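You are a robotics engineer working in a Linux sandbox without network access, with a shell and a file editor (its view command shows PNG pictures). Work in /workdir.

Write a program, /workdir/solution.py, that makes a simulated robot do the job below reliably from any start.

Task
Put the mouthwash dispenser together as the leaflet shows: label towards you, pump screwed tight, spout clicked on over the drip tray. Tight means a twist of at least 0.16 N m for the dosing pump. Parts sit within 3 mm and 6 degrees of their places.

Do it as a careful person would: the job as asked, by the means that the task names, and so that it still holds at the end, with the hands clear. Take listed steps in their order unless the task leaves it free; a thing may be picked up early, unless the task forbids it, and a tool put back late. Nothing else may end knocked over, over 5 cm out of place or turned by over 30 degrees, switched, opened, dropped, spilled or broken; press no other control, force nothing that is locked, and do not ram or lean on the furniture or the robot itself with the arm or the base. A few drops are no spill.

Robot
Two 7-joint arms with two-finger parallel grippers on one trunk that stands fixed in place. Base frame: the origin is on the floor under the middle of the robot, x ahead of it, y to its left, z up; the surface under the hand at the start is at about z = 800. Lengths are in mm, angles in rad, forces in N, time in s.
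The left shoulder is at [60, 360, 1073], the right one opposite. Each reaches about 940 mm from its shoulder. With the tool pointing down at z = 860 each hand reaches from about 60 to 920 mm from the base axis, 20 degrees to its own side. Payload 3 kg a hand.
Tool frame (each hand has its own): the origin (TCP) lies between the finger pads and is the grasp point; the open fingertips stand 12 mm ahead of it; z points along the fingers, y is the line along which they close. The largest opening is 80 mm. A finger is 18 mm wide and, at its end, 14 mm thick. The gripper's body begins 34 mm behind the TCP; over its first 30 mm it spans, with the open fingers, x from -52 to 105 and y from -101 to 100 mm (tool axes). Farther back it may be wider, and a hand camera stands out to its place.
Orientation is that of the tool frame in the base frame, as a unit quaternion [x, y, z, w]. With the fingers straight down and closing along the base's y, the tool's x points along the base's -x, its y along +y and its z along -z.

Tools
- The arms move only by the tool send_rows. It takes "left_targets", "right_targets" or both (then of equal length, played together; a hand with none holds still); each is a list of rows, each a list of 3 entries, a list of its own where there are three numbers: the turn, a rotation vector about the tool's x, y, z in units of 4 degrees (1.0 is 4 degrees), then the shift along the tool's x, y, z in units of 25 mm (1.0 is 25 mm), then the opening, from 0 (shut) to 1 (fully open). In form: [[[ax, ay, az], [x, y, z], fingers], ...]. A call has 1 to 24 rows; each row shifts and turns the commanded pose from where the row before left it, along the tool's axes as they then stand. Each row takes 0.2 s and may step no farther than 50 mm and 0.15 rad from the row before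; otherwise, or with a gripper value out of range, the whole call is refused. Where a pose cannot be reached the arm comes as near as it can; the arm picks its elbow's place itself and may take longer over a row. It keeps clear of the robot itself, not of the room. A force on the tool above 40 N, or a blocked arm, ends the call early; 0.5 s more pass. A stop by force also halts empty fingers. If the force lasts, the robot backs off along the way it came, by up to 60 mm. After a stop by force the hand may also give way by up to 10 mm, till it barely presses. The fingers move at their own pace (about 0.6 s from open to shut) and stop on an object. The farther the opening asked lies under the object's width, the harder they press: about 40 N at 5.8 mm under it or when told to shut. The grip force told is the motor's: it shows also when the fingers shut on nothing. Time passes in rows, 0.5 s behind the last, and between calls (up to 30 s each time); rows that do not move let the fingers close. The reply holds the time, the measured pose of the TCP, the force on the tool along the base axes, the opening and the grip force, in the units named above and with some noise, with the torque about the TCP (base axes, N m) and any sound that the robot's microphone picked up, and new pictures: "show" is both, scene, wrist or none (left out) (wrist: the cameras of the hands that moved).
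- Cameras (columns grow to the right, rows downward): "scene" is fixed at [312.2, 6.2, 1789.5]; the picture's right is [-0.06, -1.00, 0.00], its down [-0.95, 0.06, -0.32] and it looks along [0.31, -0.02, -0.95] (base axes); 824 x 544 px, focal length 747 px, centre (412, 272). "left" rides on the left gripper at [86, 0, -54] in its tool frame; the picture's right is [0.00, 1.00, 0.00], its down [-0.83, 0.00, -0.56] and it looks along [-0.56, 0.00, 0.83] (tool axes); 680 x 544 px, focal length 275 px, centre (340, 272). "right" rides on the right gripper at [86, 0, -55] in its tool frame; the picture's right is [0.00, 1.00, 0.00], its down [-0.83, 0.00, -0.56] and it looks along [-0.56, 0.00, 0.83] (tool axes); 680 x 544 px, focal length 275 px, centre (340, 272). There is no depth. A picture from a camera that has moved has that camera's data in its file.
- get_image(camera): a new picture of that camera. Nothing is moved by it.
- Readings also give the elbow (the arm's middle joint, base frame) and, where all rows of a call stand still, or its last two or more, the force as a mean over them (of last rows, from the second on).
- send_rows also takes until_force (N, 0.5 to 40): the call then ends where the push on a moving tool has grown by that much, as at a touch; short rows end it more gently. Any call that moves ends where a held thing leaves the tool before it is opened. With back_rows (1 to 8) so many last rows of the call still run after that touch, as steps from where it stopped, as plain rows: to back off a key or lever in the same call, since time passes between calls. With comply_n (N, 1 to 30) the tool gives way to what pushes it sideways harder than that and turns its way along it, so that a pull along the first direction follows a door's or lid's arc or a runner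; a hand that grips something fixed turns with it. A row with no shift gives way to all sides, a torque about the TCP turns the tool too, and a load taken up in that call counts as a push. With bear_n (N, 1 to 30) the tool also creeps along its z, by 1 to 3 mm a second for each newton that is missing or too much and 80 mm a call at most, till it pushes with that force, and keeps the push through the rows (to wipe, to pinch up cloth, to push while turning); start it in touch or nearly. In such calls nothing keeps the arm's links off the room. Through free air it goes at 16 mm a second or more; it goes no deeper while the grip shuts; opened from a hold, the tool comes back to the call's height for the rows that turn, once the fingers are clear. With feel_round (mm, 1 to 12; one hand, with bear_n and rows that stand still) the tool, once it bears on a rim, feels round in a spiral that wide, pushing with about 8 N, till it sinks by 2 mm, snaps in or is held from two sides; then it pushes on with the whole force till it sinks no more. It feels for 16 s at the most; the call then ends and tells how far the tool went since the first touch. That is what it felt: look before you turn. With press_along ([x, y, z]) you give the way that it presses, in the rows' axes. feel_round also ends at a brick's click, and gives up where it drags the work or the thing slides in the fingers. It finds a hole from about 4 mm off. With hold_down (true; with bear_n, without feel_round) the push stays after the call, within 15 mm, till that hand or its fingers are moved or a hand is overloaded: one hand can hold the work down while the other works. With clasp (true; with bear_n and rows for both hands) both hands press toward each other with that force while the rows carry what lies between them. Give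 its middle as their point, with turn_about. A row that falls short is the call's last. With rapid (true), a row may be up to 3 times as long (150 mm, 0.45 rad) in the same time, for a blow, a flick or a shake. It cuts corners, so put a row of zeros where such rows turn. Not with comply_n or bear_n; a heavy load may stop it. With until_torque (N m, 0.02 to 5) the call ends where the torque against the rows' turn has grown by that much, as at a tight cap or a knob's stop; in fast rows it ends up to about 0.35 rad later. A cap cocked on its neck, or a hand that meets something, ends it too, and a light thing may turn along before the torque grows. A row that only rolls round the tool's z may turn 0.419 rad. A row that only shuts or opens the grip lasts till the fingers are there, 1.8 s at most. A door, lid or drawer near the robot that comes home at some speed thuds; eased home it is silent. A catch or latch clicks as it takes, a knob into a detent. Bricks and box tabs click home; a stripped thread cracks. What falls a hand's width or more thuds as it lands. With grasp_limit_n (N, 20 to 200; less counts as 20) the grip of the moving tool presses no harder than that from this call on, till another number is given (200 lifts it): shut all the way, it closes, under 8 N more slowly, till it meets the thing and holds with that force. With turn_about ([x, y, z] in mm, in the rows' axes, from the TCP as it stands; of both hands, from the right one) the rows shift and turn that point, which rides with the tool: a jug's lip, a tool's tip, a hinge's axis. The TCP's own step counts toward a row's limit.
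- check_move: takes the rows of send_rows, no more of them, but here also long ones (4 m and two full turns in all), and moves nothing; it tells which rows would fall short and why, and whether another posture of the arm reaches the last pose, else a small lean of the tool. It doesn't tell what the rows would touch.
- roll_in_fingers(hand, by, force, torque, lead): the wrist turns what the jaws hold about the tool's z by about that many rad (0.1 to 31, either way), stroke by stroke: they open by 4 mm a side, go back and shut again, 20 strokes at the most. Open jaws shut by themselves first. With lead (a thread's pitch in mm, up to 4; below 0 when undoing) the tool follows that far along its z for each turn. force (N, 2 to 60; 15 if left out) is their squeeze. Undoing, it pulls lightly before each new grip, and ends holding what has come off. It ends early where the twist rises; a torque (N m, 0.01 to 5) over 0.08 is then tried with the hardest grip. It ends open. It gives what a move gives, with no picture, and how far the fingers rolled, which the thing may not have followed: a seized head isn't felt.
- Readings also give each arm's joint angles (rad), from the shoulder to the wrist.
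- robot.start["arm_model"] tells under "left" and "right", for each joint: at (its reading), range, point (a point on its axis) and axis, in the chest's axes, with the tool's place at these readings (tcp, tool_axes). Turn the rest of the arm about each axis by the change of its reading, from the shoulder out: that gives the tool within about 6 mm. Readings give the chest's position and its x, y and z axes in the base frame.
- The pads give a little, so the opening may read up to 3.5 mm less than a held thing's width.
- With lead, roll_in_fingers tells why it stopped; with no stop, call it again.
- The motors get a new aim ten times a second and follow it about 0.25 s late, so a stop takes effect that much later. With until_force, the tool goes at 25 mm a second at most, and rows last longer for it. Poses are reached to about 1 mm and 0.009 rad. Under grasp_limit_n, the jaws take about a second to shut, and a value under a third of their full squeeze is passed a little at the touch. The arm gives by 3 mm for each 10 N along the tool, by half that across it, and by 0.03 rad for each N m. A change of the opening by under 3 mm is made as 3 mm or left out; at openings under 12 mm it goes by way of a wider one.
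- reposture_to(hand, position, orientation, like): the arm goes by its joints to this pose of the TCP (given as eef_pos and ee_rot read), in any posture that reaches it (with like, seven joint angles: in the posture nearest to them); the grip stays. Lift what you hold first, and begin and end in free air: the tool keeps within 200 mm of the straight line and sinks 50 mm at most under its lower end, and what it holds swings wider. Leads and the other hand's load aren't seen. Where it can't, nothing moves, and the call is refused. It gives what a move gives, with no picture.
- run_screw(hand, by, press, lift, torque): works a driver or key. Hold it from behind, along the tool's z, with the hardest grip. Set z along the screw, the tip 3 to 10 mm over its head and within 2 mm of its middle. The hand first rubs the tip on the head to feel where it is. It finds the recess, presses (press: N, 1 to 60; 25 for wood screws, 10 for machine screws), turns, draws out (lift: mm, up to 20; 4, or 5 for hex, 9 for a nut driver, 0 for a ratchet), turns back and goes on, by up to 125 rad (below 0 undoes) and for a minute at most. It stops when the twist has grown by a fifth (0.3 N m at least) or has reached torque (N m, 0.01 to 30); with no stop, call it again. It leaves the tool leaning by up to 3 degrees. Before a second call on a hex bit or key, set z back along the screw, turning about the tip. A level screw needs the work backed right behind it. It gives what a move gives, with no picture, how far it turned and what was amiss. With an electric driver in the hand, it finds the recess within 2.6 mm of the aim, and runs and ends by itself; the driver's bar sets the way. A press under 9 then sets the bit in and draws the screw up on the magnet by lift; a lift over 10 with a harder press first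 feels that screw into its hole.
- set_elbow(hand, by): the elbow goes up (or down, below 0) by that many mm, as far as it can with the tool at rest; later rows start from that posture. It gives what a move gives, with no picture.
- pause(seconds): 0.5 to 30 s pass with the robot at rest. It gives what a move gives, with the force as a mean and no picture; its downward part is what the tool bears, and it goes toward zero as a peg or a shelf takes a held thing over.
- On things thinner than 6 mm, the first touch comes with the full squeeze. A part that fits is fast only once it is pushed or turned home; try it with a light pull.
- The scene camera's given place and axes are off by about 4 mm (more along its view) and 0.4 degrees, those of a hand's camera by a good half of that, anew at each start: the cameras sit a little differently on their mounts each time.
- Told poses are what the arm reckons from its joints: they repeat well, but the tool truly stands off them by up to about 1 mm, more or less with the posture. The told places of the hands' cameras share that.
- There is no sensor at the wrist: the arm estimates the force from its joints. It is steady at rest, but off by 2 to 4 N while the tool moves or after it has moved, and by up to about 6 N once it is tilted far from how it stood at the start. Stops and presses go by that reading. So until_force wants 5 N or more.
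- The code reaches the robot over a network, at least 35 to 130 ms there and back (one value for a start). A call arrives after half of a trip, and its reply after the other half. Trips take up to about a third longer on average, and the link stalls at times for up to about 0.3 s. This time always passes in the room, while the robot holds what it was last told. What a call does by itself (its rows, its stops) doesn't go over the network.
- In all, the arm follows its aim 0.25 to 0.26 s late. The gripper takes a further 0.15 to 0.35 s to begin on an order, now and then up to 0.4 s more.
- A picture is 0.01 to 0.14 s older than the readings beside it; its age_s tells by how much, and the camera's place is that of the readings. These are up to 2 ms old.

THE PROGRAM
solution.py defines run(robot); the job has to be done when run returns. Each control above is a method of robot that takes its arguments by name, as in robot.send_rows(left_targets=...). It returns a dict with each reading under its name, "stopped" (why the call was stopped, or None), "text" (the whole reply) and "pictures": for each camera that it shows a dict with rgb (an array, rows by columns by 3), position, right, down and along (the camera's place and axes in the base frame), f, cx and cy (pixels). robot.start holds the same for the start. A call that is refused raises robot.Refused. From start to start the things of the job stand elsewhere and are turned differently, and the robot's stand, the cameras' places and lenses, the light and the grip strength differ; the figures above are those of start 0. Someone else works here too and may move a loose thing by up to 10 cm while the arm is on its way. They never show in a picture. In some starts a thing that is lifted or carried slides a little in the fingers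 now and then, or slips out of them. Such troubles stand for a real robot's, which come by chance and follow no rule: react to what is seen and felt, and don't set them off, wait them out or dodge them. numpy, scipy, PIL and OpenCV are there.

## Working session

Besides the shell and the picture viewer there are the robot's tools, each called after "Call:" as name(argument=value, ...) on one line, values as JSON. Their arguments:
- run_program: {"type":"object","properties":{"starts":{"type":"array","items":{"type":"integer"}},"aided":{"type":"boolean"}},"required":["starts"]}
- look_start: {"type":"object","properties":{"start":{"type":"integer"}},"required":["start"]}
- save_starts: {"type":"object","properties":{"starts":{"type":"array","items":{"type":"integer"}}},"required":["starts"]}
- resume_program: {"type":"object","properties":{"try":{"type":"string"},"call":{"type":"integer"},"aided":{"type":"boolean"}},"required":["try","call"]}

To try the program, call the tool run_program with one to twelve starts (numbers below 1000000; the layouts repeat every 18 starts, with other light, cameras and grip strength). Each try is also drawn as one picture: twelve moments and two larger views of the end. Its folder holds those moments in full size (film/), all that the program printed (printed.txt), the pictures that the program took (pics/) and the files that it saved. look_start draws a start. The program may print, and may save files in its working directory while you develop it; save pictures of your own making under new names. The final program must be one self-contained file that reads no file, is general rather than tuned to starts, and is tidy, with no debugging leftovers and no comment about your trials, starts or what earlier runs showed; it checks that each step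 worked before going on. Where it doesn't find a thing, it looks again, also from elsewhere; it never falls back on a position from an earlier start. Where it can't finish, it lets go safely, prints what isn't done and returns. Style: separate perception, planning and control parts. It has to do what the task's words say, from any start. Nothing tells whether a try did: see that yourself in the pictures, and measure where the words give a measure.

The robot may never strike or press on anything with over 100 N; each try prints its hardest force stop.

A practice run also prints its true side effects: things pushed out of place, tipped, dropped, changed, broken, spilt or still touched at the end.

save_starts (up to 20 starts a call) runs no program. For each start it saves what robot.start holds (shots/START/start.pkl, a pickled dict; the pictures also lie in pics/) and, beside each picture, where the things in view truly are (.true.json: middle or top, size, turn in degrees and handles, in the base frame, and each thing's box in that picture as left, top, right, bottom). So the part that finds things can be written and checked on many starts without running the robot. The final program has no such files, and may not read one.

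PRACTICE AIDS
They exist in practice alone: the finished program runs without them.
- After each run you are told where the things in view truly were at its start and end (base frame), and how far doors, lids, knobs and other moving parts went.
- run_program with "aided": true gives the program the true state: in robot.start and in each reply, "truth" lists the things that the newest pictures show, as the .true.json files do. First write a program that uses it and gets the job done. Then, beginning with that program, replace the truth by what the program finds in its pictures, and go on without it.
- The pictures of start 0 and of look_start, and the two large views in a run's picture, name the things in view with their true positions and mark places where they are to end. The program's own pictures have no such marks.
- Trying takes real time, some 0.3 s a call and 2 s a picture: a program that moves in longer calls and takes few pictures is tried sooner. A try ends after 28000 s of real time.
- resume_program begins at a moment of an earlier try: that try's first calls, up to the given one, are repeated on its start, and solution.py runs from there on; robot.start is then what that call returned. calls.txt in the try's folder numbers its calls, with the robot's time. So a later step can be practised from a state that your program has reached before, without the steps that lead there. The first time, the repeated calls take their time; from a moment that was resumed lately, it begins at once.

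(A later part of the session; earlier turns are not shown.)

```bash
cd /workdir && cat src/g_task.py; cat dev/hook.py dev/build.sh
```

```text
# ======================================================================================
# The job
# ======================================================================================

SCREW_TORQUE = 0.3        # N m; well over what counts as tight, and well under what turns the stand
CLICK_FORCE = 34.0        # N at the most
EMPTY = 0.8               # mm; jaws that read less hold nothing
MOST_STEPS, MOST_SETBACKS = 90, 12

# Heights over its seat at which a part halts to be lined up; the first is clear of the seat's rim.
HALTS = {TRAY: (17,), GRATE: (16,), BOTTLE: (39,), PUMP: (110, 46), SPOUT: (20,)}

# Looks at the work area by the left hand, mirrored for the right: target on the board, distance, yaw, lean.
SURVEY = [((0, 170), 270, 0, 10), ((0, 110), 270, 80, 20), ((-40, 20), 230, -20, -25), ((0, 150), 260, -85, 0)]


@dataclass
class Load:
    kind: Kind
    hand: Hand
    in_jaws: np.ndarray   # the thing's pose in the tool frame

    @property
    def pose(self):
        return self.hand.tool @ self.in_jaws

    @property
    def hold(self):
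        grip = Grip(inverse(self.in_jaws), self.hand.width)
        return Hold(self.hand.arm, grip, grip.tool, grip.opening, 0)

    def tool_for(self, T):
        return T @ inverse(self.in_jaws)


class Job:
    def __init__(self, robot):
        self.hands = [Hand(robot, name) for name in ("left", "right")]
        self.arms = [hand.arm for hand in self.hands]
        self.scene = Scene()
        self.load = None
        self.surveyed = self.tight = self.clicked = self.inspected = False
        self.failed = []      # tool poses that didn't work out

    def hand_of(self, arm):
        return self.hands[self.arms.index(arm)]

    def holds_load(self, hand):
        return self.load is not None and self.load.hand is hand

    # ---- moving and looking ----

    def obstacles(self):
        """The known things, and while the tall bottle is missing, all the room where it may stand."""
        obstacles = self.scene.obstacles()
        if BOTTLE in self.scene.missing:
            obstacles += Boxes.spanning(((*-WORK_AREA, 0), (*WORK_AREA, 125))).at(self.scene.board)
        return obstacles

    def boxes(self, hand):
        return hand.boxes + self.load.kind.boxes.at(self.load.in_jaws) if self.holds_load(hand) else hand.boxes

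    def travel(self, hand, goal, onward=()):
        """Takes a hand to a pose on a clear way, if it can get there and on to the further poses."""
        other = self.hands[hand is self.hands[0]]
        if goal is not hand.arm.home and not self.holds_load(other):
            self.park(other)
        obstacles = self.obstacles() + self.boxes(other).at(other.tool)
        self.failed.append([*onward, goal][0])
        for legs in routes(hand.arm, hand.tool, hand.reading("joint angles")[6], goal, self.boxes(hand), obstacles)[:3]:
            path = hand.path(legs) or [goal]
            if hand.reaches([*path, *onward]):
                hand.follow(path)
                self.failed.pop()
                return True
        return False

    def park(self, hand):
        if apart(hand.tool, hand.arm.home)[0] > 20 and not self.travel(hand, hand.arm.home):
            raise Setback(f"the {hand.name} hand has no clear way back")

    def look(self, hand):
        view, load = hand.look(), self.load
        if load:
            self.check_grip()
            in_jaws = self.scene.in_jaws(load.kind, load.in_jaws, view)
            if in_jaws is None:
                self.put_aside()
                raise Setback(f"the {load.kind.name} couldn't be made out in the jaws")
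            load.in_jaws = in_jaws
            view.covers.append((load.kind.shape, view.tool @ in_jaws))
        self.scene.observe(view)
        return view

    def look_at(self, hands, target, distance, yaw, lean):
        """A view of the target from about this side, or None if no hand can get there."""
        for farther in (0, 50):
            options = [(cost + apart(hand.tool, T)[0] / 200, hand, T) for hand in hands for cost, T in
                       vantages(hand.arm, hand.lens.mount[:3, 3], target, distance + farther, yaw, lean, self.obstacles())]
            for _, hand, T in sorted(options, key=lambda option: option[0]):
                hand.jaws(FULL_OPENING)
                if self.travel(hand, T):
                    return self.look(hand)
        return None

    def look_round(self):
        views = []
        for hand in sorted(self.hands, key=lambda hand: -apart(hand.tool, hand.arm.home)[0]):
            for (x, y), distance, yaw, lean in SURVEY:
                target = carry(self.scene.board, (x, hand.arm.side * y, 20))
                views.append(self.look_at([hand], target, distance, hand.arm.side * yaw * DEG, lean * DEG))
        return [view for view in views if view]

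    def look_closely(self, target):
        """Views of a spot from three sides."""
        views = [self.look_at(self.hands, target, 200, yaw * DEG, lean * DEG)
                 for yaw, lean in ((80, 5), (0, -15), (-80, 5))]
        return [view for view in views if view]

    def survey(self):
        """Finds the board and the stand, and calibrates the cameras on them."""
        scene = self.scene
        if BOARD not in scene.poses and not scene.find_board([hand.view() for hand in self.hands]):
            for hand in self.hands:
                hand.move(shifted(hand.arm.home, (120, -hand.arm.side * 150, 60)), ROW_SHIFT)
            if not scene.find_board([hand.look() for hand in self.hands]):
                raise Setback("the work board is not in sight")
        views = self.look_round()
        self.locate(STAND)
        scene.calibrate(views)
        self.surveyed = True

    def locate(self, kind):
        """Makes sure that a thing's pose is known, looking again from other sides as need be."""
        scene, looked_at = self.scene, []
        for _ in range(4):
            if kind not in scene.missing or len(scene.missing[kind]) > 2 and scene.find(kind):
                return
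            place = carry(scene.poses[kind], kind.shape.middle) if kind in scene.poses else None
            if place is None or any(np.linalg.norm(place - other) < 40 for other in looked_at):
                self.look_round()
            else:
                self.look_closely(place)
                looked_at.append(place)
        if not scene.find(kind):
            raise Setback(f"the {kind.name} is not in sight")

    def find_label(self):
        scene = self.scene
        for _ in range(4):
            if scene.label_side() is not None or BOTTLE in scene.missing:
                break
            sides = [scene.poses[BOTTLE] @ upright((0, 0, 0), k * np.pi / 2) for k in range(4)]
            T = sides[np.argmin([seen + 1000 * (T[2, 0] > 0.6) for T, seen in zip(sides, scene.faces[:, 1])])]
            self.look_at(self.hands, carry(T, LABEL.mean(0)), 200, np.arctan2(T[1, 0], T[0, 0]), -25 * DEG)
        if scene.label_side() is None or BOTTLE in scene.missing:
            scene.lose(BOTTLE)
            raise Setback("the bottle's label is not in sight")

    # ---- taking and carrying ----

    def misgiving(self, tool):
        """An extra cost for tool poses like those that didn't work out."""
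        return sum(6 for other in self.failed if apart(tool, other)[0] < 12 and apart(tool, other)[1] < 9 * DEG)

    def plan(self, kind, holds):
        scene = self.scene
        options = transfers(kind, holds, scene.seats(kind), lambda rests: scene.spare_places(kind, rests),
                            self.arms, scene.obstacles(kind))
        return sorted(options, key=lambda option: option.cost + self.misgiving(
            option.taker.tool if option.taker else option.goal @ option.hold.grip.tool))

    def holds_on(self, kind):
        T = self.scene.poses[kind]
        holds = holds_on(kind, T, self.arms, self.scene.obstacles(kind))
        for hold in holds:
            hold.cost += self.misgiving(T @ hold.tool)
        return sorted(holds, key=lambda hold: hold.cost)

    def take(self, kind):
        self.grasp(kind, list(dict.fromkeys(option.hold for option in self.plan(kind, self.holds_on(kind)))))
        self.lift()

    def grasp(self, kind, holds):
        """Shuts the jaws on a thing with the first of these holds that a hand can get to."""
        scene, planned_for = self.scene, self.scene.poses[kind]
        for hold in holds[:6]:
            hand, tool = self.hand_of(hold.arm), planned_for @ hold.tool
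            hand.opening = hold.opening
            if self.travel(hand, drawn_back(tool, 70), [tool]):
                break
        else:
            scene.lose(kind)
            raise Setback(f"no hand can get at the {kind.name}")
        for back in (30, 0):
            self.look(hand)
            distance, angle = apart(scene.poses[kind] @ hold.tool, tool)
            if kind in scene.missing or distance > 8 or angle > 12 * DEG:
                raise Setback(f"the {kind.name} is not where it was")
            if back:
                hand.move(drawn_back(scene.poses[kind] @ hold.tool, back))
        if not self.close_on(hand, scene.poses[kind] @ hold.tool, hold):
            self.failed.append(tool)
            scene.lose(kind)
            raise Setback(f"the jaws missed the {kind.name}")
        self.load = Load(kind, hand, inverse(hold.grip.tool))
        del scene.poses[kind]

    def close_on(self, hand, tool, hold):
        """Brings the open jaws to a pose and shuts them; if that fails, backs off again. Tells whether they hold."""
        hand.settle(drawn_back(tool, 30))
        if not hand.feel(tool, 5.0, TOUCH + 2) or apart(hand.tool, tool)[0] < 3:
            hand.jaws(0)
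            if max(hold.grip.width - 4, EMPTY) < hand.width < hold.grip.width + 3:
                return True
        self.let_go(hand, hold.opening)
        return False

    def lift(self):
        """Raises the load clear of where it lay, straight up or back along the fingers, whichever has more room."""
        load, start = self.load, self.load.hand.tool
        boxes, obstacles = self.boxes(load.hand), self.obstacles()
        height = HALTS[load.kind][0] if self.scene.off_seat(load.kind, load.pose)[0] < 8 else 18
        ends = [shifted(start, Z * height), drawn_back(start, height / max(-start[2, 2], 0.5))]
        load.hand.move(max(ends, key=lambda end: boxes.at(sweep(start, end, shift=3)).gap(obstacles).sum()), 8.0)

    def check_grip(self):
        """Notices if the load has slipped, and whether the jaws have caught it again."""
        load, hand = self.load, self.load.hand
        if not hand.emptied and hand.width >= EMPTY:
            return
        hand.jaws(0)
        hand.send([hand.tool] * 3)
        if hand.width >= EMPTY:
            raise Setback(f"the {load.kind.name} slid in the jaws")
        self.give_up_load()
        hand.move(drawn_back(hand.tool, 40))
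        raise Setback(f"the {load.kind.name} slipped out of the jaws")

    def give_up_load(self):
        """Counts the load as missing, somewhere under where it was held."""
        load, self.load = self.load, None
        self.scene.put(load.kind, self.scene.dropped(load.kind, load.pose))
        self.scene.lose(load.kind)

    def let_go(self, hand, opening):
        hand.jaws(opening)
        hand.move(drawn_back(hand.tool, 60))

    def put_aside(self):
        """Lays the load down as it hangs, on a free spot if there is a way to one, and lets go of it."""
        load, hand, scene = self.load, self.load.hand, self.scene
        for T in scene.spare_places(load.kind, [load.pose[:3, :3]], [0]):
            if self.travel(hand, shifted(load.tool_for(T), Z * 45)):
                break
        hand.feel(shifted(hand.tool, Z * (scene.floor(hand.tool[:3, 3]) + 10 - hand.tool[2, 3])), 5.0)
        self.give_up_load()
        self.let_go(hand, hand.width + JAW_ROOM)

    def deliver(self):
        """Takes the load to its seat, or first to a spare place or the other hand if it needs another grip."""
        load, hand = self.load, self.load.hand
        self.check_grip()
        self.look(hand)
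        for option in self.plan(load.kind, [load.hold])[:6]:
            if option.taker:
                if self.present(option.taker):
                    return self.hand_over(option.taker)
                continue
            tool = load.tool_for(option.goal)
            height = HALTS[load.kind][0] if option.seating else 14
            if self.travel(hand, shifted(tool, Z * height), [tool, drawn_back(tool, 60)]):
                return (self.seat if option.seating else self.set_down)(option.goal)
        self.put_aside()
        raise Setback(f"the {load.kind.name} couldn't be brought to its seat with that grip")

    def present(self, taker):
        """Holds the load out where the other hand can take it; tells whether there was a way."""
        load = self.load
        poses = meetings(load.hold, taker, carry(self.scene.board, MEETING_SPOTS), self.obstacles())
        return any(self.travel(load.hand, load.tool_for(T), [drawn_back(load.tool_for(T), 60)]) for T in poses[:4])

    def hand_over(self, taker):
        load, hand = self.load, self.hand_of(taker.arm)
        self.look(load.hand)
        tool, hand.opening = load.pose @ taker.tool, taker.opening
        if not (self.travel(hand, drawn_back(tool, 70), [tool]) and self.close_on(hand, tool, taker)):
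            self.failed.append(taker.tool)
            raise Setback(f"the {hand.name} hand couldn't take the {load.kind.name} over")
        self.load = Load(load.kind, hand, inverse(taker.tool))
        self.let_go(load.hand, load.hand.width + JAW_ROOM)

    def release(self):
        """Opens the jaws, backs off, and looks how the thing lies."""
        load, scene = self.load, self.scene
        self.check_grip()
        scene.put(load.kind, load.pose)
        self.load = None
        self.let_go(load.hand, load.hand.width + JAW_ROOM)
        self.look(load.hand)

    def set_down(self, goal):
        load = self.load
        self.look(load.hand)
        load.hand.move(shifted(load.tool_for(goal), Z * 12))
        load.hand.feel(shifted(load.tool_for(goal), -Z * 3))
        self.failed.append(load.tool_for(goal))
        self.release()

    # ---- putting together ----

    def line_up(self, goal, height):
        """Holds the load this high over where `goal()` says, looking till it is there."""
        hand = self.load.hand
        for _ in range(4):
            self.look(hand)
            tool = shifted(self.load.tool_for(goal()), Z * height)
            distance, angle = apart(hand.tool, tool)
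            if distance > 25 or angle > 20 * DEG:
                raise Setback(f"the {self.load.kind.name} is no longer lined up")
            hand.settle(tool)
            if distance < 1.2 and angle < 1.5 * DEG:
                break

    def seat(self, planned):
        load, hand, scene, kind = self.load, self.load.hand, self.scene, self.load.kind

        def goal():
            if not scene.can_seat(kind):
                self.put_aside()
                raise Setback("the dispenser is not where it was")
            seat = min(scene.seats(kind), key=lambda seat: apart(seat, planned)[1])
            return seat if kind.symmetry else pose(seat[:3, 3], turn_between(load.pose[:3, 2], Z) @ load.pose[:3, :3])

        for height in HALTS[kind]:
            if height < HALTS[kind][0] and hand.feel(shifted(load.tool_for(goal()), Z * height), 5.0):
                break
            self.line_up(goal, height)
        else:
            hand.feel(shifted(load.tool_for(goal()), -Z * 2.5), 3.0)
        self.check_grip()
        if scene.off_seat(kind, load.pose)[1] > SEATED_WITHIN[kind]:
            hand.feel_round(4)
            hand.feel(shifted(hand.tool, -Z * (scene.off_seat(kind, load.pose)[1] + 2.5)), 3.0)
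            self.check_grip()
        if scene.off_seat(kind, load.pose)[1] > SEATED_WITHIN[kind]:
            hand.move(shifted(hand.tool, Z * (goal()[2, 3] + HALTS[kind][0] - load.pose[2, 3])), 8.0)
            raise Setback(f"the {kind.name} didn't go in")
        if kind is SPOUT:
            self.clicked = hand.press(CLICK_FORCE)
        self.release()
        if not self.review(kind):
            raise Setback(f"the {kind.name} doesn't sit right")

    def review(self, kind):
        """Counts a part as seated if it is seen to be; tells whether it is."""
        scene = self.scene
        if kind not in (*scene.seated, *scene.missing) and scene.can_seat(kind):
            if kind is PUMP and self.tight:
                scene.accept(PUMP, THREAD_LENGTH)
            elif scene.sits(kind, scene.poses[kind]) and (kind is not SPOUT or self.clicked) and (
                    kind is not BOTTLE or scene.label_side() == 0):
                scene.accept(kind, max(-scene.off_seat(kind, scene.poses[kind])[1], 0) * (kind is PUMP))
        return kind in scene.seated

    def tighten(self):
        """Screws the pump down from above till the twist has risen, and checks that it has sunk."""
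        scene = self.scene
        grips = [Grip(pointing_down((0, 0, 99), a * DEG), 37.5) for a in range(0, 360, 15)]
        planned_for = upright(scene.poses[PUMP][:3, 3])
        options = [(cost + abs(arm.solve((planned_for @ grip.tool)[None])[0][0, 6] - arm.limits[6].mean())
                    + self.misgiving(planned_for @ grip.tool), arm, grip) for arm in self.arms
                   for grip, cost in zip(grips, cost_table(arm, [planned_for], grips, scene.obstacles(PUMP))[0])
                   if np.isfinite(cost)]
        for _, arm, grip in sorted(options, key=lambda option: option[0])[:6]:
            hand, tool = self.hand_of(arm), planned_for @ grip.tool
            hand.opening = grip.opening
            if self.travel(hand, drawn_back(tool, 50), [tool]):
                break
        else:
            raise Setback("no hand can get at the pump's collar")
        self.look(hand)
        tool = upright(carry(scene.poses[PUMP], (0, 0, 96.5)) - Z * 96.5) @ grip.tool
        if PUMP in scene.missing or apart(tool, hand.tool)[0] > 58:
            raise Setback("the dispenser is not where it was")
        hand.settle(drawn_back(tool, 32))
        if hand.feel(tool, 5.0, TOUCH + 2):
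            hand.move(drawn_back(tool, 50))
            scene.lose(PUMP)
            raise Setback("the fingers touched the pump on their way to its collar")
        risen = hand.screw(2.6, SCREW_TORQUE) or hand.screw(1, SCREW_TORQUE)
        scene.put(PUMP, shifted(scene.poses[PUMP], Z * (hand.tool[2, 3] - tool[2, 3])))
        del scene.seated[PUMP]
        self.let_go(hand, grip.opening)
        self.look(hand)
        self.locate(PUMP)
        self.tight = risen and scene.off_seat(PUMP, scene.poses[PUMP])[1] < -0.55 * THREAD_LENGTH
        if not self.tight:
            raise Setback("the pump is not screwed down yet")

    def click(self):
        """Takes the spout where it sits on the pump, turns it over the tray and presses it home."""
        self.grasp(SPOUT, [hold for hold in self.holds_on(SPOUT) if hold.grip.seats(SPOUT)])
        load = self.load
        load.hand.move(load.tool_for(pose(load.pose[:3, 3], self.scene.seats(SPOUT)[0][:3, :3])))
        self.clicked = self.clicked or load.hand.press(CLICK_FORCE)
        self.release()
        if not self.review(SPOUT):
            raise Setback("the spout doesn't sit right")

    def inspect(self):
        """Looks at the finished dispenser from three sides."""
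        self.scene.confirm(self.look_closely(carry(self.scene.poses[STAND], (0, 0, 80))))
        self.inspected = len(self.scene.seated) == len(PARTS)

    # ---- the whole ----

    def step(self):
        scene = self.scene
        if self.load:
            return self.deliver()
        if not self.surveyed:
            return self.survey()
        for kind in (STAND, BOTTLE, TRAY, GRATE, PUMP, SPOUT):
            self.locate(kind)
            self.review(kind)
        if scene.missing:
            return None
        kind = next((kind for kind in PARTS if kind not in scene.seated), None)
        if kind in (SPOUT, None) and not self.tight:
            return self.tighten()
        if kind is None:
            return self.inspect()
        if kind is BOTTLE and scene.label_side() is None:
            return self.find_label()
        if kind is SPOUT and (self.clicked or scene.sits(SPOUT, scene.poses[SPOUT])):
            return self.click()
        return self.take(kind)

    def attempt(self, action, *arguments):
        """Does something; tells whether it went without a setback."""
        try:
            action(*arguments)
        except Setback as setback:
            print(f"Setback: {setback}.")
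            return False
        return True

    def work(self):
        setbacks = 0
        for _ in range(MOST_STEPS):
            if self.inspected or setbacks >= MOST_SETBACKS:
                break
            setbacks += not self.attempt(self.step)
        if self.load:
            self.attempt(self.put_aside)
        if BOARD in self.scene.poses:
            for hand in sorted(self.hands, key=lambda hand: -hand.tool[2, 3]):
                self.attempt(self.park, hand)

    def undone(self):
        steps = [f"the {kind.name} is not in its place" for kind in PARTS if kind not in self.scene.seated]
        return steps + ["the pump is not tight"] * (not self.tight) + ["the spout is not clicked on"] * (not self.clicked)


def run(robot):
    job = Job(robot)
    job.work()
    undone = job.undone()
    print("Not done: " + "; ".join(undone) + "." if undone else "The dispenser is put together.")


# ---- development hook ----
import pickle as _pk, time as _tm, functools as _ft, builtins as _bi
np.set_printoptions(precision=1,suppress=True,linewidth=200)
_TN={'tray':'drip tray','grate':'drip grate','bottle':'square mouthwash bottle','pump':'dosing pump','spout':'pump spout','stand':'dispenser stand'}
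_S=dict(n=0,job=None,clock=0,log=[],drop=None,dropped=[],t0=_tm.time())
_DROP=__DROP__
def _p(*a):
    with open('trace.txt','a') as f: _bi.print('%5.0f'%_S['clock'],*a,file=f)
def print(*a): _bi.print('%.0f'%_S['clock'],*a,flush=True); _p(*a)
def _wrap(cls,name,after=None,before=None):
    f=getattr(cls,name)
    def g(self,*a,**k):
        if before: before(self,*a,**k)
        r=f(self,*a,**k)
        if after: after(self,r,*a,**k)
        return r
    setattr(cls,name,g)
_send0=Hand.send
def _send(h,poses,**k):
    job=_S['job']
    if job and job.holds_load(h) and job.load.kind.name in _DROP and job.load.kind not in _S['dropped'] and not k and len(poses)>1:
        if _S['drop'] is None: _S['drop']=int(_S['rng'].integers(4,32))
        if _S['drop']<len(poses):
            n=_S['drop']; rows=h.rows(poses[:n+3]); rows=rows+[[[0,0,0],[0,0,0],0]]*(n+3-len(rows))
            for r in rows[n:]: r[2]=min(1,(h.width+14)/80)
            rows+=[[[0,0,0],[0,0,0],rows[-1][2]]]*2
            cut=max(0,len(rows)-24)
            for part in (rows[:cut],rows[cut:]):
                if part: h.reply=h.robot.send_rows(**{h.name+'_targets':part})
            _S['dropped'].append(job.load.kind); _S['drop']=None; h.emptied=True
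            print('INJECTED drop of',job.load.kind.name,'at',h.tool[:3,3]); return 'injected'
        _S['drop']-=len(poses)
    return _send0(h,poses,**k)
Hand.send=_send
def _sent(h,r,*a,**k):
    _S['clock']=h.reply['clock']
    if r or 'heard' in h.reply: _p('   stop:',(r or '').split(': ')[-1][:45],h.reply.get('heard',''),h.tool[:3,3],'F',h.reading('ft_force'),'w',h.width)
_wrap(Hand,'send',_sent)
_wrap(Hand,'screw',lambda h,r,*a:_p('   screw',r,h.reply['stopped'],h.reply.get('fingers rolled'),h.tool[:3,3],h.reply.get('heard','')))
_wrap(Hand,'jaws',lambda h,r,o:o<80 and _p('   jaws %.0f -> %.1f'%(o,h.width)))
_call0=Hand.call
def _call(h,c,**k):
    r=_call0(h,c,**k)
    if c=='check_move' and 'fall short' in r['text']: _p('   not reachable',h.name,r['text'][:230].replace('\n',' '))
    return r
Hand.call=_call
def _tool(T): return '%s head %.0f lean %.0f'%(T[:3,3],heading(T)/DEG,np.arccos(min(1,-T[2,2]))/DEG)
_observe0=Scene.observe
def _log(job,hand):
    sc=job.scene; v=hand.view(); _S['n']+=1; poses={k:T for k,T in sc.poses.items() if k is not BOARD}
    if job.load: poses[job.load.kind]=v.tool@job.load.in_jaws
    truth={t['name']:t for t in hand.reply.get('truth') or []}; out=[]
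    im=np.ascontiguousarray((255*(v.rgb[...,::-1]/255.)**.7).astype(np.uint8))
    for k,T in poses.items():
        cov=[(j.shape,U) for j,U in poses.items() if j is not k and j not in sc.missing]+[(HOLDER,sc.board)]
        for q in v.edges(k.shape,T,cov).pixels: cv2.circle(im,(int(q[0]*16),int(q[1]*16)),8,(255,0,255) if k in sc.missing else (0,0,255),-1,cv2.LINE_AA,4)
        if np.linalg.norm(carry(T,k.shape.middle)-v.camera[:3,3])<220:
            a=agreement(k,T,[v],cov); t=truth.get(_TN[k.name])
            if a is not None: out.append('%s%s %.2f%s'%(k.name,'?'*(k in sc.missing),a,' %s'%(carry(T,k.shape.middle)-t['centre']) if t and k not in sc.seated else ''))
    cv2.putText(im,str(_S['n']),(5,20),0,.7,(0,255,255),2); cv2.imwrite('dbg%03d.jpg'%_S['n'],im)
    _S['log'].append(dict(n=_S['n'],hand=hand.name,tcp=hand.reading('eef_pos'),width=hand.width,told=hand.lens.told,mount=hand.lens.mount,pic=hand.reply['pictures'][hand.name],poses={k.name:T for k,T in poses.items()},board=sc.board,truth=truth,load=job.load and job.load.kind.name,missing=[k.name for k in sc.missing],seated={k.name:T for k,T in sc.seated.items()}))
    if out or STAND in sc.poses: _p('  look',_S['n'],hand.name[0],_tool(hand.tool),'|',', '.join(out))
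_look0=Job.look
def _look(job,hand):
    try: return _look0(job,hand)
    finally:
        if hand.name in (hand.reply.get('pictures') or {}): _log(job,hand)
Job.look=_look
_aside0=Job.put_aside
def _aside(job):
    if job.load.hand.name in (job.load.hand.reply.get('pictures') or {}): _log(job,job.load.hand)
    _p('PUT ASIDE'); _aside0(job)
Job.put_aside=_aside
_wrap(Job,'take',None,lambda j,k:_p('TAKE',k.name))
_wrap(Job,'seat',None,lambda j,g:_p('SEAT',j.load.kind.name))
_wrap(Job,'set_down',None,lambda j,g:_p('SET DOWN',j.load.kind.name,g[:3,3]))
_wrap(Job,'hand_over',None,lambda j,t:print('HAND OVER',j.load.kind.name,_tool(j.load.hand.tool),_tool(j.load.pose@t.tool)))
for _n in ('tighten','click','inspect'): _wrap(Job,_n,None,lambda j,_n=_n:_p(_n.upper()))
_wrap(Scene,'find',lambda s,r,k:_p('  find',k.name,r,'%s tilt %.0f'%(carry(s.poses[k],k.shape.middle),tilt_of(s.poses[k])/DEG) if k in s.poses else '','%.0fs'%(_tm.process_time()-_S['t']),' '.join(_S['sg'])),lambda s,k:_S.update(t=_tm.process_time(),sg=[]))
_wrap(Scene,'sighting',lambda s,r,*a:_S['sg'].append('%.2f'%r.agreement))
_wrap(Scene,'off_seat',lambda s,r,k,T:r[0]<8 and _S.get('os')!=(k,'%.1f'%r[1]) and (_S.update(os=(k,'%.1f'%r[1])),_p('   off seat %s %.1f %.1f %.1f'%(k.name,r[0],r[1],r[2]/DEG))))
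_wrap(Job,'__init__',lambda j,r,robot:_S.update(job=j,rng=np.random.default_rng(int(np.asarray(robot.start['pictures']['left']['rgb']).sum()))))
_run0=run
def run(robot):
    try: _run0(robot)
    finally: _pk.dump(_S['log'],open('log.pkl','wb')); print('real %.0f s'%(_tm.time()-_S['t0']))
_plan0=Job.plan
def _plan(job,kind,holds):
    r=_plan0(job,kind,holds)
    _p('   plan',kind.name,len(holds),'holds;',', '.join('%s%s %.1f(%.1f w%.0f)'%(o.hold.arm.hand[0],'S' if o.seating else 'H' if o.taker else 'p',o.cost,o.hold.cost,o.hold.grip.width) for o in r[:4]))
    return r
Job.plan=_plan
_wrap(Hand,'feel_round',lambda h,r,w:_p('   feel_round',h.tool[:3,3]))
#!/bin/bash
cd /workdir; if [ "$1" = final ]; then cat src/*.py > solution.py; else cat src/*.py dev/hook.py | sed "s/__DROP__/'$1'/" > solution.py; fi; time python -c "import solution" && python -m pyflakes solution.py 2>/dev/null | head
```

```bash
cd /workdir && for s in 60 61 63 64 66 68 69 70; do echo "=== $s"; cat runs/021_start$s/printed.txt | cut -c1-170; done
```

```text
=== 60
123 INJECTED drop of tray at [447.6 -64.1 887.4]
127 Setback: the left hand was stopped: injected.
132 Setback: the tray slipped out of the jaws.
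213 INJECTED drop of grate at [ 628.5 -152.1  886.7]
217 Setback: the right hand was stopped: injected.
220 Setback: the grate slipped out of the jaws.
319 INJECTED drop of bottle at [550.  -23.6 946.3]
322 Setback: the left hand was stopped: injected.
325 Setback: the bottle slid in the jaws.
332 Setback: the left hand fell short by 7 mm.
342 Setback: the left hand was stopped: stopped in row 12 (left hand): the held thing left the tool; the commanded pose is now the measured one.
346 Setback: the bottle slipped out of the jaws.
630 Setback: the tray is not in sight.
864 Setback: the tray is not in sight.
1105 Setback: the tray is not in sight.
1131 Not done: the tray is not in its place; the grate is not in its place; the bottle is not in its place; the pump is not in its place; the spout is not in its place; t
1131 real 2348 s
=== 61
93 INJECTED drop of tray at [661.6  58.6 911.4]
97 Setback: the right hand was stopped: injected.
101 Setback: the tray slipped out of the jaws.
184 INJECTED drop of grate at [ 624.6 -192.1  900.5]
188 Setback: the right hand was stopped: injected.
192 Setback: the grate slipped out of the jaws.
285 INJECTED drop of bottle at [728.2  -0.8 968.9]
289 Setback: the left hand was stopped: injected.
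294 Setback: the bottle slipped out of the jaws.
354 Setback: the left hand was stopped: stopped in row 9 (left hand): the held thing left the tool; the commanded pose is now the measured one.
358 Setback: the bottle slipped out of the jaws.
404 Setback: the bottle's label is not in sight.
453 Setback: the bottle's label is not in sight.
503 Setback: the bottle's label is not in sight.
552 Setback: the bottle's label is not in sight.
558 Not done: the bottle is not in its place; the pump is not in its place; the spout is not in its place; the pump is not tight; the spout is not clicked on.
558 real 1085 s
=== 63
93 INJECTED drop of tray at [649.3   3.7 861.9]
103 Setback: the left hand was stopped: injected.
107 Setback: the tray slipped out of the jaws.
149 INJECTED drop of grate at [614.1 -88.2 900.9]
151 Setback: the left hand was stopped: injected.
155 Setback: the grate slipped out of the jaws.
233 INJECTED drop of bottle at [650.2  75.8 946.1]
241 Setback: the left hand was stopped: injected.
243 Setback: the bottle slid in the jaws.
250 Setback: the left hand was stopped: stopped in row 6 (left hand): the held thing left the tool; the commanded pose is now the measured one.
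253 Setback: the bottle slipped out of the jaws.
477 Setback: the bottle is not in sight.
558 Setback: the bottle is not where it was.
777 Setback: the bottle is not in sight.
1024 Setback: the bottle is not in sight.
1048 Not done: the bottle is not in its place; the pump is not in its place; the spout is not in its place; the pump is not tight; the spout is not clicked on.
1048 real 2173 s
=== 64
92 INJECTED drop of tray at [698.9  54.2 863.4]
98 Setback: the left hand was stopped: injected.
102 Setback: the tray slipped out of the jaws.
153 INJECTED drop of grate at [721.1  54.9 900.6]
161 Setback: the right hand was stopped: injected.
166 Setback: the grate slipped out of the jaws.
209 INJECTED drop of bottle at [798.7 148.1 977.3]
212 Setback: the left hand was stopped: injected.
216 Setback: the bottle slipped out of the jaws.
281 Setback: the jaws missed the bottle.
394 INJECTED drop of pump at [664.4 -67.2 959.7]
397 Setback: the right hand was stopped: injected.
401 Setback: the pump slipped out of the jaws.
648 INJECTED drop of spout at [734.   42.9 984.2]
652 Setback: the right hand was stopped: injected.
657 Setback: the spout slipped out of the jaws.
725 HAND OVER spout [622.8 -60.  960.8] head 101 lean 90 [618.7 -40.2 960.5] head 12 lean 90
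808 The dispenser is put together.
808 real 1576 s
=== 66
120 INJECTED drop of tray at [ 552.1 -142.4  913.6]
124 Setback: the left hand was stopped: injected.
129 Setback: the tray slipped out of the jaws.
216 INJECTED drop of grate at [ 539.  -304.5  914.5]
220 Setback: the right hand was stopped: injected.
224 Setback: the grate slipped out of the jaws.
256 Setback: the grate is not where it was.
286 Setback: the right hand was stopped: stopped in row 23 (right hand): the held thing left the tool; the commanded pose is now the measured one.
290 Setback: the grate slipped out of the jaws.
370 INJECTED drop of bottle at [550.6 -73.9 970.7]
376 Setback: the left hand was stopped: injected.
380 Setback: the bottle slipped out of the jaws.
511 INJECTED drop of pump at [ 511.8 -228.6  980. ]
515 Setback: the right hand was stopped: injected.
519 Setback: the pump slipped out of the jaws.
571 Setback: the right hand was stopped: stopped in row 19 (right hand): the held thing left the tool; the commanded pose is now the measured one.
583 Not done: the pump is not in its place; the spout is not in its place; the pump is not tight; the spout is not clicked on.
583 real 1127 s
=== 68
233 INJECTED drop of tray at [711.9  -0.6 912.8]
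238 Setback: the left hand was stopped: injected.
243 Setback: the tray slipped out of the jaws.
320 Setback: the grate is not where it was.
374 INJECTED drop of grate at [772.7  24.9 915.1]
379 Setback: the right hand was stopped: injected.
383 Setback: the grate slipped out of the jaws.
440 Setback: the left hand was stopped: stopped in row 10 (left hand): the held thing left the tool; the commanded pose is now the measured one.
443 Setback: the grate slipped out of the jaws.
521 INJECTED drop of bottle at [697.6  46.  971.2]
528 Setback: the left hand was stopped: injected.
532 Setback: the bottle slipped out of the jaws.
632 INJECTED drop of pump at [ 526.1 -111.2  833.3]
637 Setback: the right hand was stopped: injected.
641 Setback: the pump slipped out of the jaws.
859 INJECTED drop of spout at [ 500.6 -119.5  835. ]
861 Setback: the left hand was stopped: injected.
872 Not done: the spout is not in its place; the spout is not clicked on.
872 real 1775 s
=== 69
159 INJECTED drop of tray at [658.1  24.6 909.5]
164 Setback: the left hand was stopped: injected.
168 Setback: the tray slipped out of the jaws.
230 HAND OVER tray [577.4 147.7 914.6] head -119 lean 72 [564.1 114.4 904.4] head 159 lean 35
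289 Setback: the grate is not where it was.
342 INJECTED drop of grate at [670.8 -47.3 877.2]
345 Setback: the right hand was stopped: injected.
349 Setback: the grate slipped out of the jaws.
394 INJECTED drop of bottle at [750.1   9.7 971.2]
397 Setback: the right hand was stopped: injected.
401 Setback: the bottle slipped out of the jaws.
485 HAND OVER bottle [ 572.8 -163.7  888.3] head 94 lean 54 [ 568.3 -136.3  930. ] head -89 lean 35
548 INJECTED drop of pump at [ 568.2 -160.9  999.1]
556 Setback: the right hand was stopped: injected.
561 Setback: the pump slipped out of the jaws.
803 INJECTED drop of spout at [649.9  27.7 988.8]
810 Setback: the right hand was stopped: injected.
814 Setback: the spout slipped out of the jaws.
872 HAND OVER spout [562.6 125.5 988.1] head 76 lean 85 [577.9 135.4 931.3] head -121 lean 80
896 Setback: the left hand was stopped: stopped in row 6 (left hand): the held thing left the tool; the commanded pose is now the measured one.
900 Setback: the left hand was stopped: stopped in row 15 (left hand): the force on the tool passed its limit at 40 N (the readings are from after the stop); the commande
904 Not done: the spout is not in its place; the spout is not clicked on.
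904 real 1888 s
=== 70
118 INJECTED drop of tray at [ 749.2 -145.9  866.2]
126 Setback: the right hand was stopped: injected.
130 Setback: the tray slipped out of the jaws.
197 INJECTED drop of grate at [ 761.8 -164.4  899.1]
203 Setback: the right hand was stopped: injected.
207 Setback: the grate slipped out of the jaws.
270 Setback: the jaws missed the grate.
336 Setback: the jaws missed the grate.
357 Setback: no hand can get at the grate.
396 Setback: no hand can get at the grate.
436 Setback: no hand can get at the grate.
509 Setback: the jaws missed the grate.
568 Setback: the jaws missed the grate.
585 Setback: no hand can get at the grate.
608 Not done: the grate is not in its place; the bottle is not in its place; the pump is not in its place; the spout is not in its place; the pump is not tight; the spout
608 real 1299 s
```

```bash
cd /workdir && t(){ awk -v a=$2 -v b=$3 '$1>=a && $1<=b' runs/021_start$1/trace.txt | cut -c1-220; }; echo 60; t 60 300 420; echo 63; t 63 220 300; echo 61; t 61 285 410
```

```text
60
  302   look 36 l [658.9  38.3 961.3] head 58 lean 1 | stand 0.89 [-0.2  0.2  0.1], bottle 0.77 [-0.1 -0.2 -0.7]
  305   look 37 l [657.9  37.3 922. ] head 58 lean 0 | stand 0.83 [-0.3  0.2  0.1], bottle 0.73 [-0.1 -0.2 -0.6]
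  312    jaws 0 -> 51.2
  314   look 38 l [657.7  37.4 909.5] head 58 lean 0 | stand 0.85 [-0.3  0.2  0.1], bottle 0.75 [-0.2  0.2 -0.6]
  314    plan bottle 1 holds; lS 0.0(0.0 w51)
  318 SEAT bottle
  319   look 39 l [549.  -23.5 946.3] head 0 lean 0 | stand 0.71 [-0.3  0.2  0.1], tray 0.60, grate 0.84, bottle 0.73 [ 0.   0.3 -0.8]
  319 INJECTED drop of bottle at [550.  -23.6 946.3]
  322    stop: injected  [550.  -23.6 946.3] F [-0.6  0.4  0.4] w 65.0
  322 Setback: the left hand was stopped: injected.
  324    jaws 0 -> 25.6
  325 Setback: the bottle slid in the jaws.
  326   look 40 l [550.  -23.6 946.3] head -0 lean 1 | stand 0.71 [-0.1  0.3  0.1], tray 0.60, grate 0.84, bottle 0.48 [11.9  0.  29.5]
  326    plan bottle 1 holds; lS 1.0(0.0 w26)
  332 Setback: the left hand fell short by 7 mm.
  333   look 41 l [516.9 -25.2 950.1] head -1 lean 32 | stand? 0.19 [-4.1  0.3 -5.9], tray? 0.36 [-5.   1.4 -5.8], grate? 0.25 [-8.4  0.2 -5.9], bottle 0.46 [-8.  -0.5 22.7]
  333    plan bottle 1 holds; lS 0.8(0.0 w26)
  336 SEAT bottle
  337   look 42 l [523.3 -25.8 951.9] head 3 lean 28 | stand? 0.16 [-6.1  0.3 -6.9], tray? 0.36 [-7.   1.4 -6.8], grate? 0.26 [-10.4   0.2  -6.9], bottle 0.49 [-7.8  0.5 23.8]
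  337   look 43 l [523.3 -25.8 951.9] head 3 lean 28 | stand? 0.16 [-6.1  0.3 -6.9], tray? 0.36 [-7.   1.4 -6.8], grate? 0.26 [-10.4   0.2  -6.9], bottle 0.49 [-7.8  0.5 23.8]
  337 PUT ASIDE
  342    stop: the held thing left the tool; the commanded p  [ 352.  -170.2  924.4] F [-2.   1.2  0.4] w 0.0
  342 Setback: the left hand was stopped: stopped in row 12 (left hand): the held thing left the tool; the commanded pose is now the measured one.
  343    jaws 0 -> 0.0
  346 Setback: the bottle slipped out of the jaws.
  353   look 44 l [567.2 -24.9 961.9] head 65 lean 10 | stand? 0.45 [-1.1  0.3  0.1], tray? 0.37 [-1.   1.4  0.2], grate? 0.53 [-1.4  0.2  0.1]
  358   look 45 l [541.6 -61.3 967.8] head 0 lean 10 | stand? 0.44 [-1.1  0.3  0.1], tray? 0.47 [-1.   1.4  0.2], grate? 0.71 [-1.4  0.2  0.1]
  363   look 46 l [552.1 -75.  967.4] head -80 lean 0 | stand? 0.35 [-1.1  0.3  0.1], tray? 0.41 [-1.   1.4  0.2], grate? 0.66 [-1.4  0.2  0.1]
  363   find stand True [551.  -60.2 829.8] tilt 0 15s 0.54 -0.21 -0.61 -0.10 -0.37
  363    off seat bottle 1.2 0.0 1.5
  363   find bottle True [ 352.8 -147.1  825.4] tilt 91 9s 0.03 0.29 0.41 0.35 0.38 0.13 -0.30 0.04 0.83 0.83
  363    off seat tray 0.7 -1.3 2.5
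  363    off seat tray 4.3 11.1 11.3
  363    off seat tray 2.4 7.6 12.4
  363    off seat tray 2.1 9.2 171.0
  363    off seat tray 1.4 8.5 171.4
  363    off seat tray 1.7 8.9 170.2
  363   find tray False [550.3 -96.7 832.4] tilt 2 31s 0.41 0.21 0.08 -0.25 -0.03 0.06 0.33 0.06 0.23 0.17 0.15 -0.04 -0.05 0.21 -0.30 0.21
  400   look 47 l [567.5 -61.6 963.9] head 65 lean 10 | stand 0.71 [-0.1 -0.2 -0.3], tray? 0.41 [-0.7  0.3 -1.6], grate? 0.55 [-1.4  0.2  0.1]
  405   look 48 l [542.2 -98.  969.7] head -0 lean 10 | stand 0.62 [ 0.3 -0.1 -0.1], tray? 0.39 [-0.7  0.3 -1.6], grate? 0.67 [-1.4  0.2  0.1]
  410   look 49 l [ 551.4 -112.4  969. ] head -80 lean 0 | stand 0.70 [ 0.4 -0.4 -0.1], tray? 0.36 [-0.7  0.3 -1.6], grate? 0.53 [-1.4  0.2  0.1]
  410    off seat tray 1.2 -1.3 3.5
  410    off seat tray 1.0 3.9 11.7
  410    off seat tray 1.7 0.9 1.6
  410    off seat tray 1.4 7.8 171.4
  410    off seat tray 4.8 8.3 168.2
  410    off seat tray 1.3 7.7 170.8
  410   find tray False [550.1 -96.8 832.5] tilt 4 34s 0.40 0.32 0.00 -0.02 -0.32 0.03 0.39 0.03 0.20 0.12 0.10 0.10 0.03 0.25 0.11 0.20
63
  220   look 26 l [771.4  81.8 961.8] head -87 lean 1 | bottle 0.80 [-0.   0.1 -0.4], spout 0.66 [-0.1 -0.5 -0.5]
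  223   look 27 l [771.1  81.3 922.3] head -87 lean 0 | bottle 0.78 [-0.2  0.1 -0.4], spout 0.65 [-0.1 -0.5 -0.5]
  231    jaws 0 -> 51.2
  233   look 28 l [770.7  80.6 910.1] head -87 lean 0 | stand 0.60 [-0.3  0.   0. ], bottle 0.83 [-0.3 -0.2 -1.1]
  233    plan bottle 1 holds; lS 0.0(0.0 w51)
  233 INJECTED drop of bottle at [650.2  75.8 946.1]
  241    stop: injected  [650.2  75.8 946.1] F [ 1.8  0.9 -0.1] w 65.3
  241 Setback: the left hand was stopped: injected.
  242    jaws 0 -> 25.7
  243 Setback: the bottle slid in the jaws.
  244   look 29 l [650.2  75.8 946.1] head 180 lean 1 | stand 0.65 [-0.5  0.   0.1], tray 0.53, grate 0.76, bottle 0.52 [-10.    0.2  31.7]
  244    plan bottle 1 holds; lp 9.8(0.0 w26), lp 9.8(0.0 w26), lp 9.8(0.0 w26)
  250    stop: the held thing left the tool; the commanded p  [580.9   7.7 970.5] F [1.1 0.8 0.1] w 0.0
  250 Setback: the left hand was stopped: stopped in row 6 (left hand): the held thing left the tool; the commanded pose is now the measured one.
  251    jaws 0 -> 0.0
  253 Setback: the bottle slipped out of the jaws.
  265   look 30 l [ 572.3   47.8 1000. ] head 80 lean 10 | bottle? 0.11 [-25.4 -65.7  12.4]
  271   look 31 l [ 554.2    6.6 1004. ] head 0 lean 10 | bottle? 0.07 [-25.4 -65.7  12.4]
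  276   look 32 l [ 562.5   -7.  1004.1] head -80 lean 0 | bottle? 0.00 [-25.4 -65.7  12.4]
  276    off seat bottle 0.6 0.4 0.7
  276   find bottle False [599.4  72.1 888.5] tilt 13 27s 0.21 -0.09 0.34 -0.55 0.42 -0.09 -0.03 -0.29 -0.10 0.02 -0.77 0.03 0.04 -0.13 -0.44 0.02
61
  285   look 35 l [841.3  21.5 907.6] head 12 lean 29 | bottle 0.86 [ 0.1  0.2 -0.2]
  285    plan bottle 1 holds; lS 0.9(0.0 w52)
  285 INJECTED drop of bottle at [728.2  -0.8 968.9]
  289    stop: injected  [728.2  -0.8 968.9] F [-0.5 -0.4  0.7] w 65.5
  289 Setback: the left hand was stopped: injected.
  291    jaws 0 -> 0.0
  294 Setback: the bottle slipped out of the jaws.
  300   look 36 l [ 732.4   42.3 1039. ] head 80 lean 10 | bottle? 0.11 [-22.7 -96.2  76.2]
  306   look 37 l [ 718.9    0.7 1044.8] head -0 lean 10 | bottle? 0.09 [-22.7 -96.2  76.2]
  312   look 38 l [ 727.   -16.8 1043.1] head -80 lean 0 | bottle? 0.00 [-22.7 -96.2  76.2]
  312    off seat bottle 1.6 1.2 0.6
  312    off seat bottle 6.9 -9.0 120.9
  312   find bottle True [746.6  96.6 835.8] tilt 88 16s 0.01 -0.05 0.17 -0.17 0.05 -0.08 -0.36 0.02 -0.09 0.67 0.67
  312 TAKE bottle
  312    plan bottle 53 holds; lS 4.1(1.8 w52), lS 4.3(0.8 w52), lS 5.4(4.5 w52), lS 7.9(4.4 w52)
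  336   look 39 l [744.  164.6 887.8] head 90 lean 43 | bottle 0.69 [-0.  -1.2  0.6]
  339   look 40 l [746.7 138.6 859. ] head 90 lean 43 | stand 0.87 [ 0.1  0.4 -0.1], bottle 0.67 [ 0.1 -0.9  0.4]
  346    jaws 0 -> 51.7
  349   look 41 l [747.  134.1 855.2] head 90 lean 42 | stand 0.85 [ 0.1  0.4 -0. ], bottle 0.63 [-0.  -0.1  0.4]
  349    plan bottle 1 holds; lS 2.9(0.0 w52)
  354    stop: the held thing left the tool; the commanded p thud [736.7 102.3 963.5] F [-1.1 -0.3  0.1] w 0.0
  354 Setback: the left hand was stopped: stopped in row 9 (left hand): the held thing left the tool; the commanded pose is now the measured one.
  355    jaws 0 -> 0.0
  358 Setback: the bottle slipped out of the jaws.
  362   look 42 l [743.1 124.  974.5] head 80 lean 10 | bottle? 0.00 [-98.7 -38.8  12.5]
  367   look 43 l [728.7  81.6 981.5] head -0 lean 10 | bottle? 0.07 [-98.7 -38.8  12.5]
  373   look 44 l [736.2  65.3 980.2] head -80 lean 0 | bottle? 0.00 [-98.7 -38.8  12.5]
  373    off seat bottle 0.5 -1.0 0.5
  373   find bottle True [832.8 121.7 835.3] tilt 91 16s 0.04 0.01 0.41 0.40 0.41 0.41 0.09 0.03 0.00 0.82 0.82
  395   look 45 l [817.8 123.3 962.9] head 163 lean 10 | bottle 0.82 [-0.2 -0.5  0.3]
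  398   look 46 l [817.8 123.3 962.9] head 164 lean 10 | bottle 0.83 [-0.2 -0.7  0.3]
  402   look 47 l [817.7 123.1 963.7] head 164 lean 10 | bottle 0.83 [-0.2 -0.8  0.3]
  404   look 48 l [817.9 123.2 962.8] head 164 lean 10 | bottle 0.83 [-0.2 -0.9  0.3]
  404 Setback: the bottle's label is not in sight.
```

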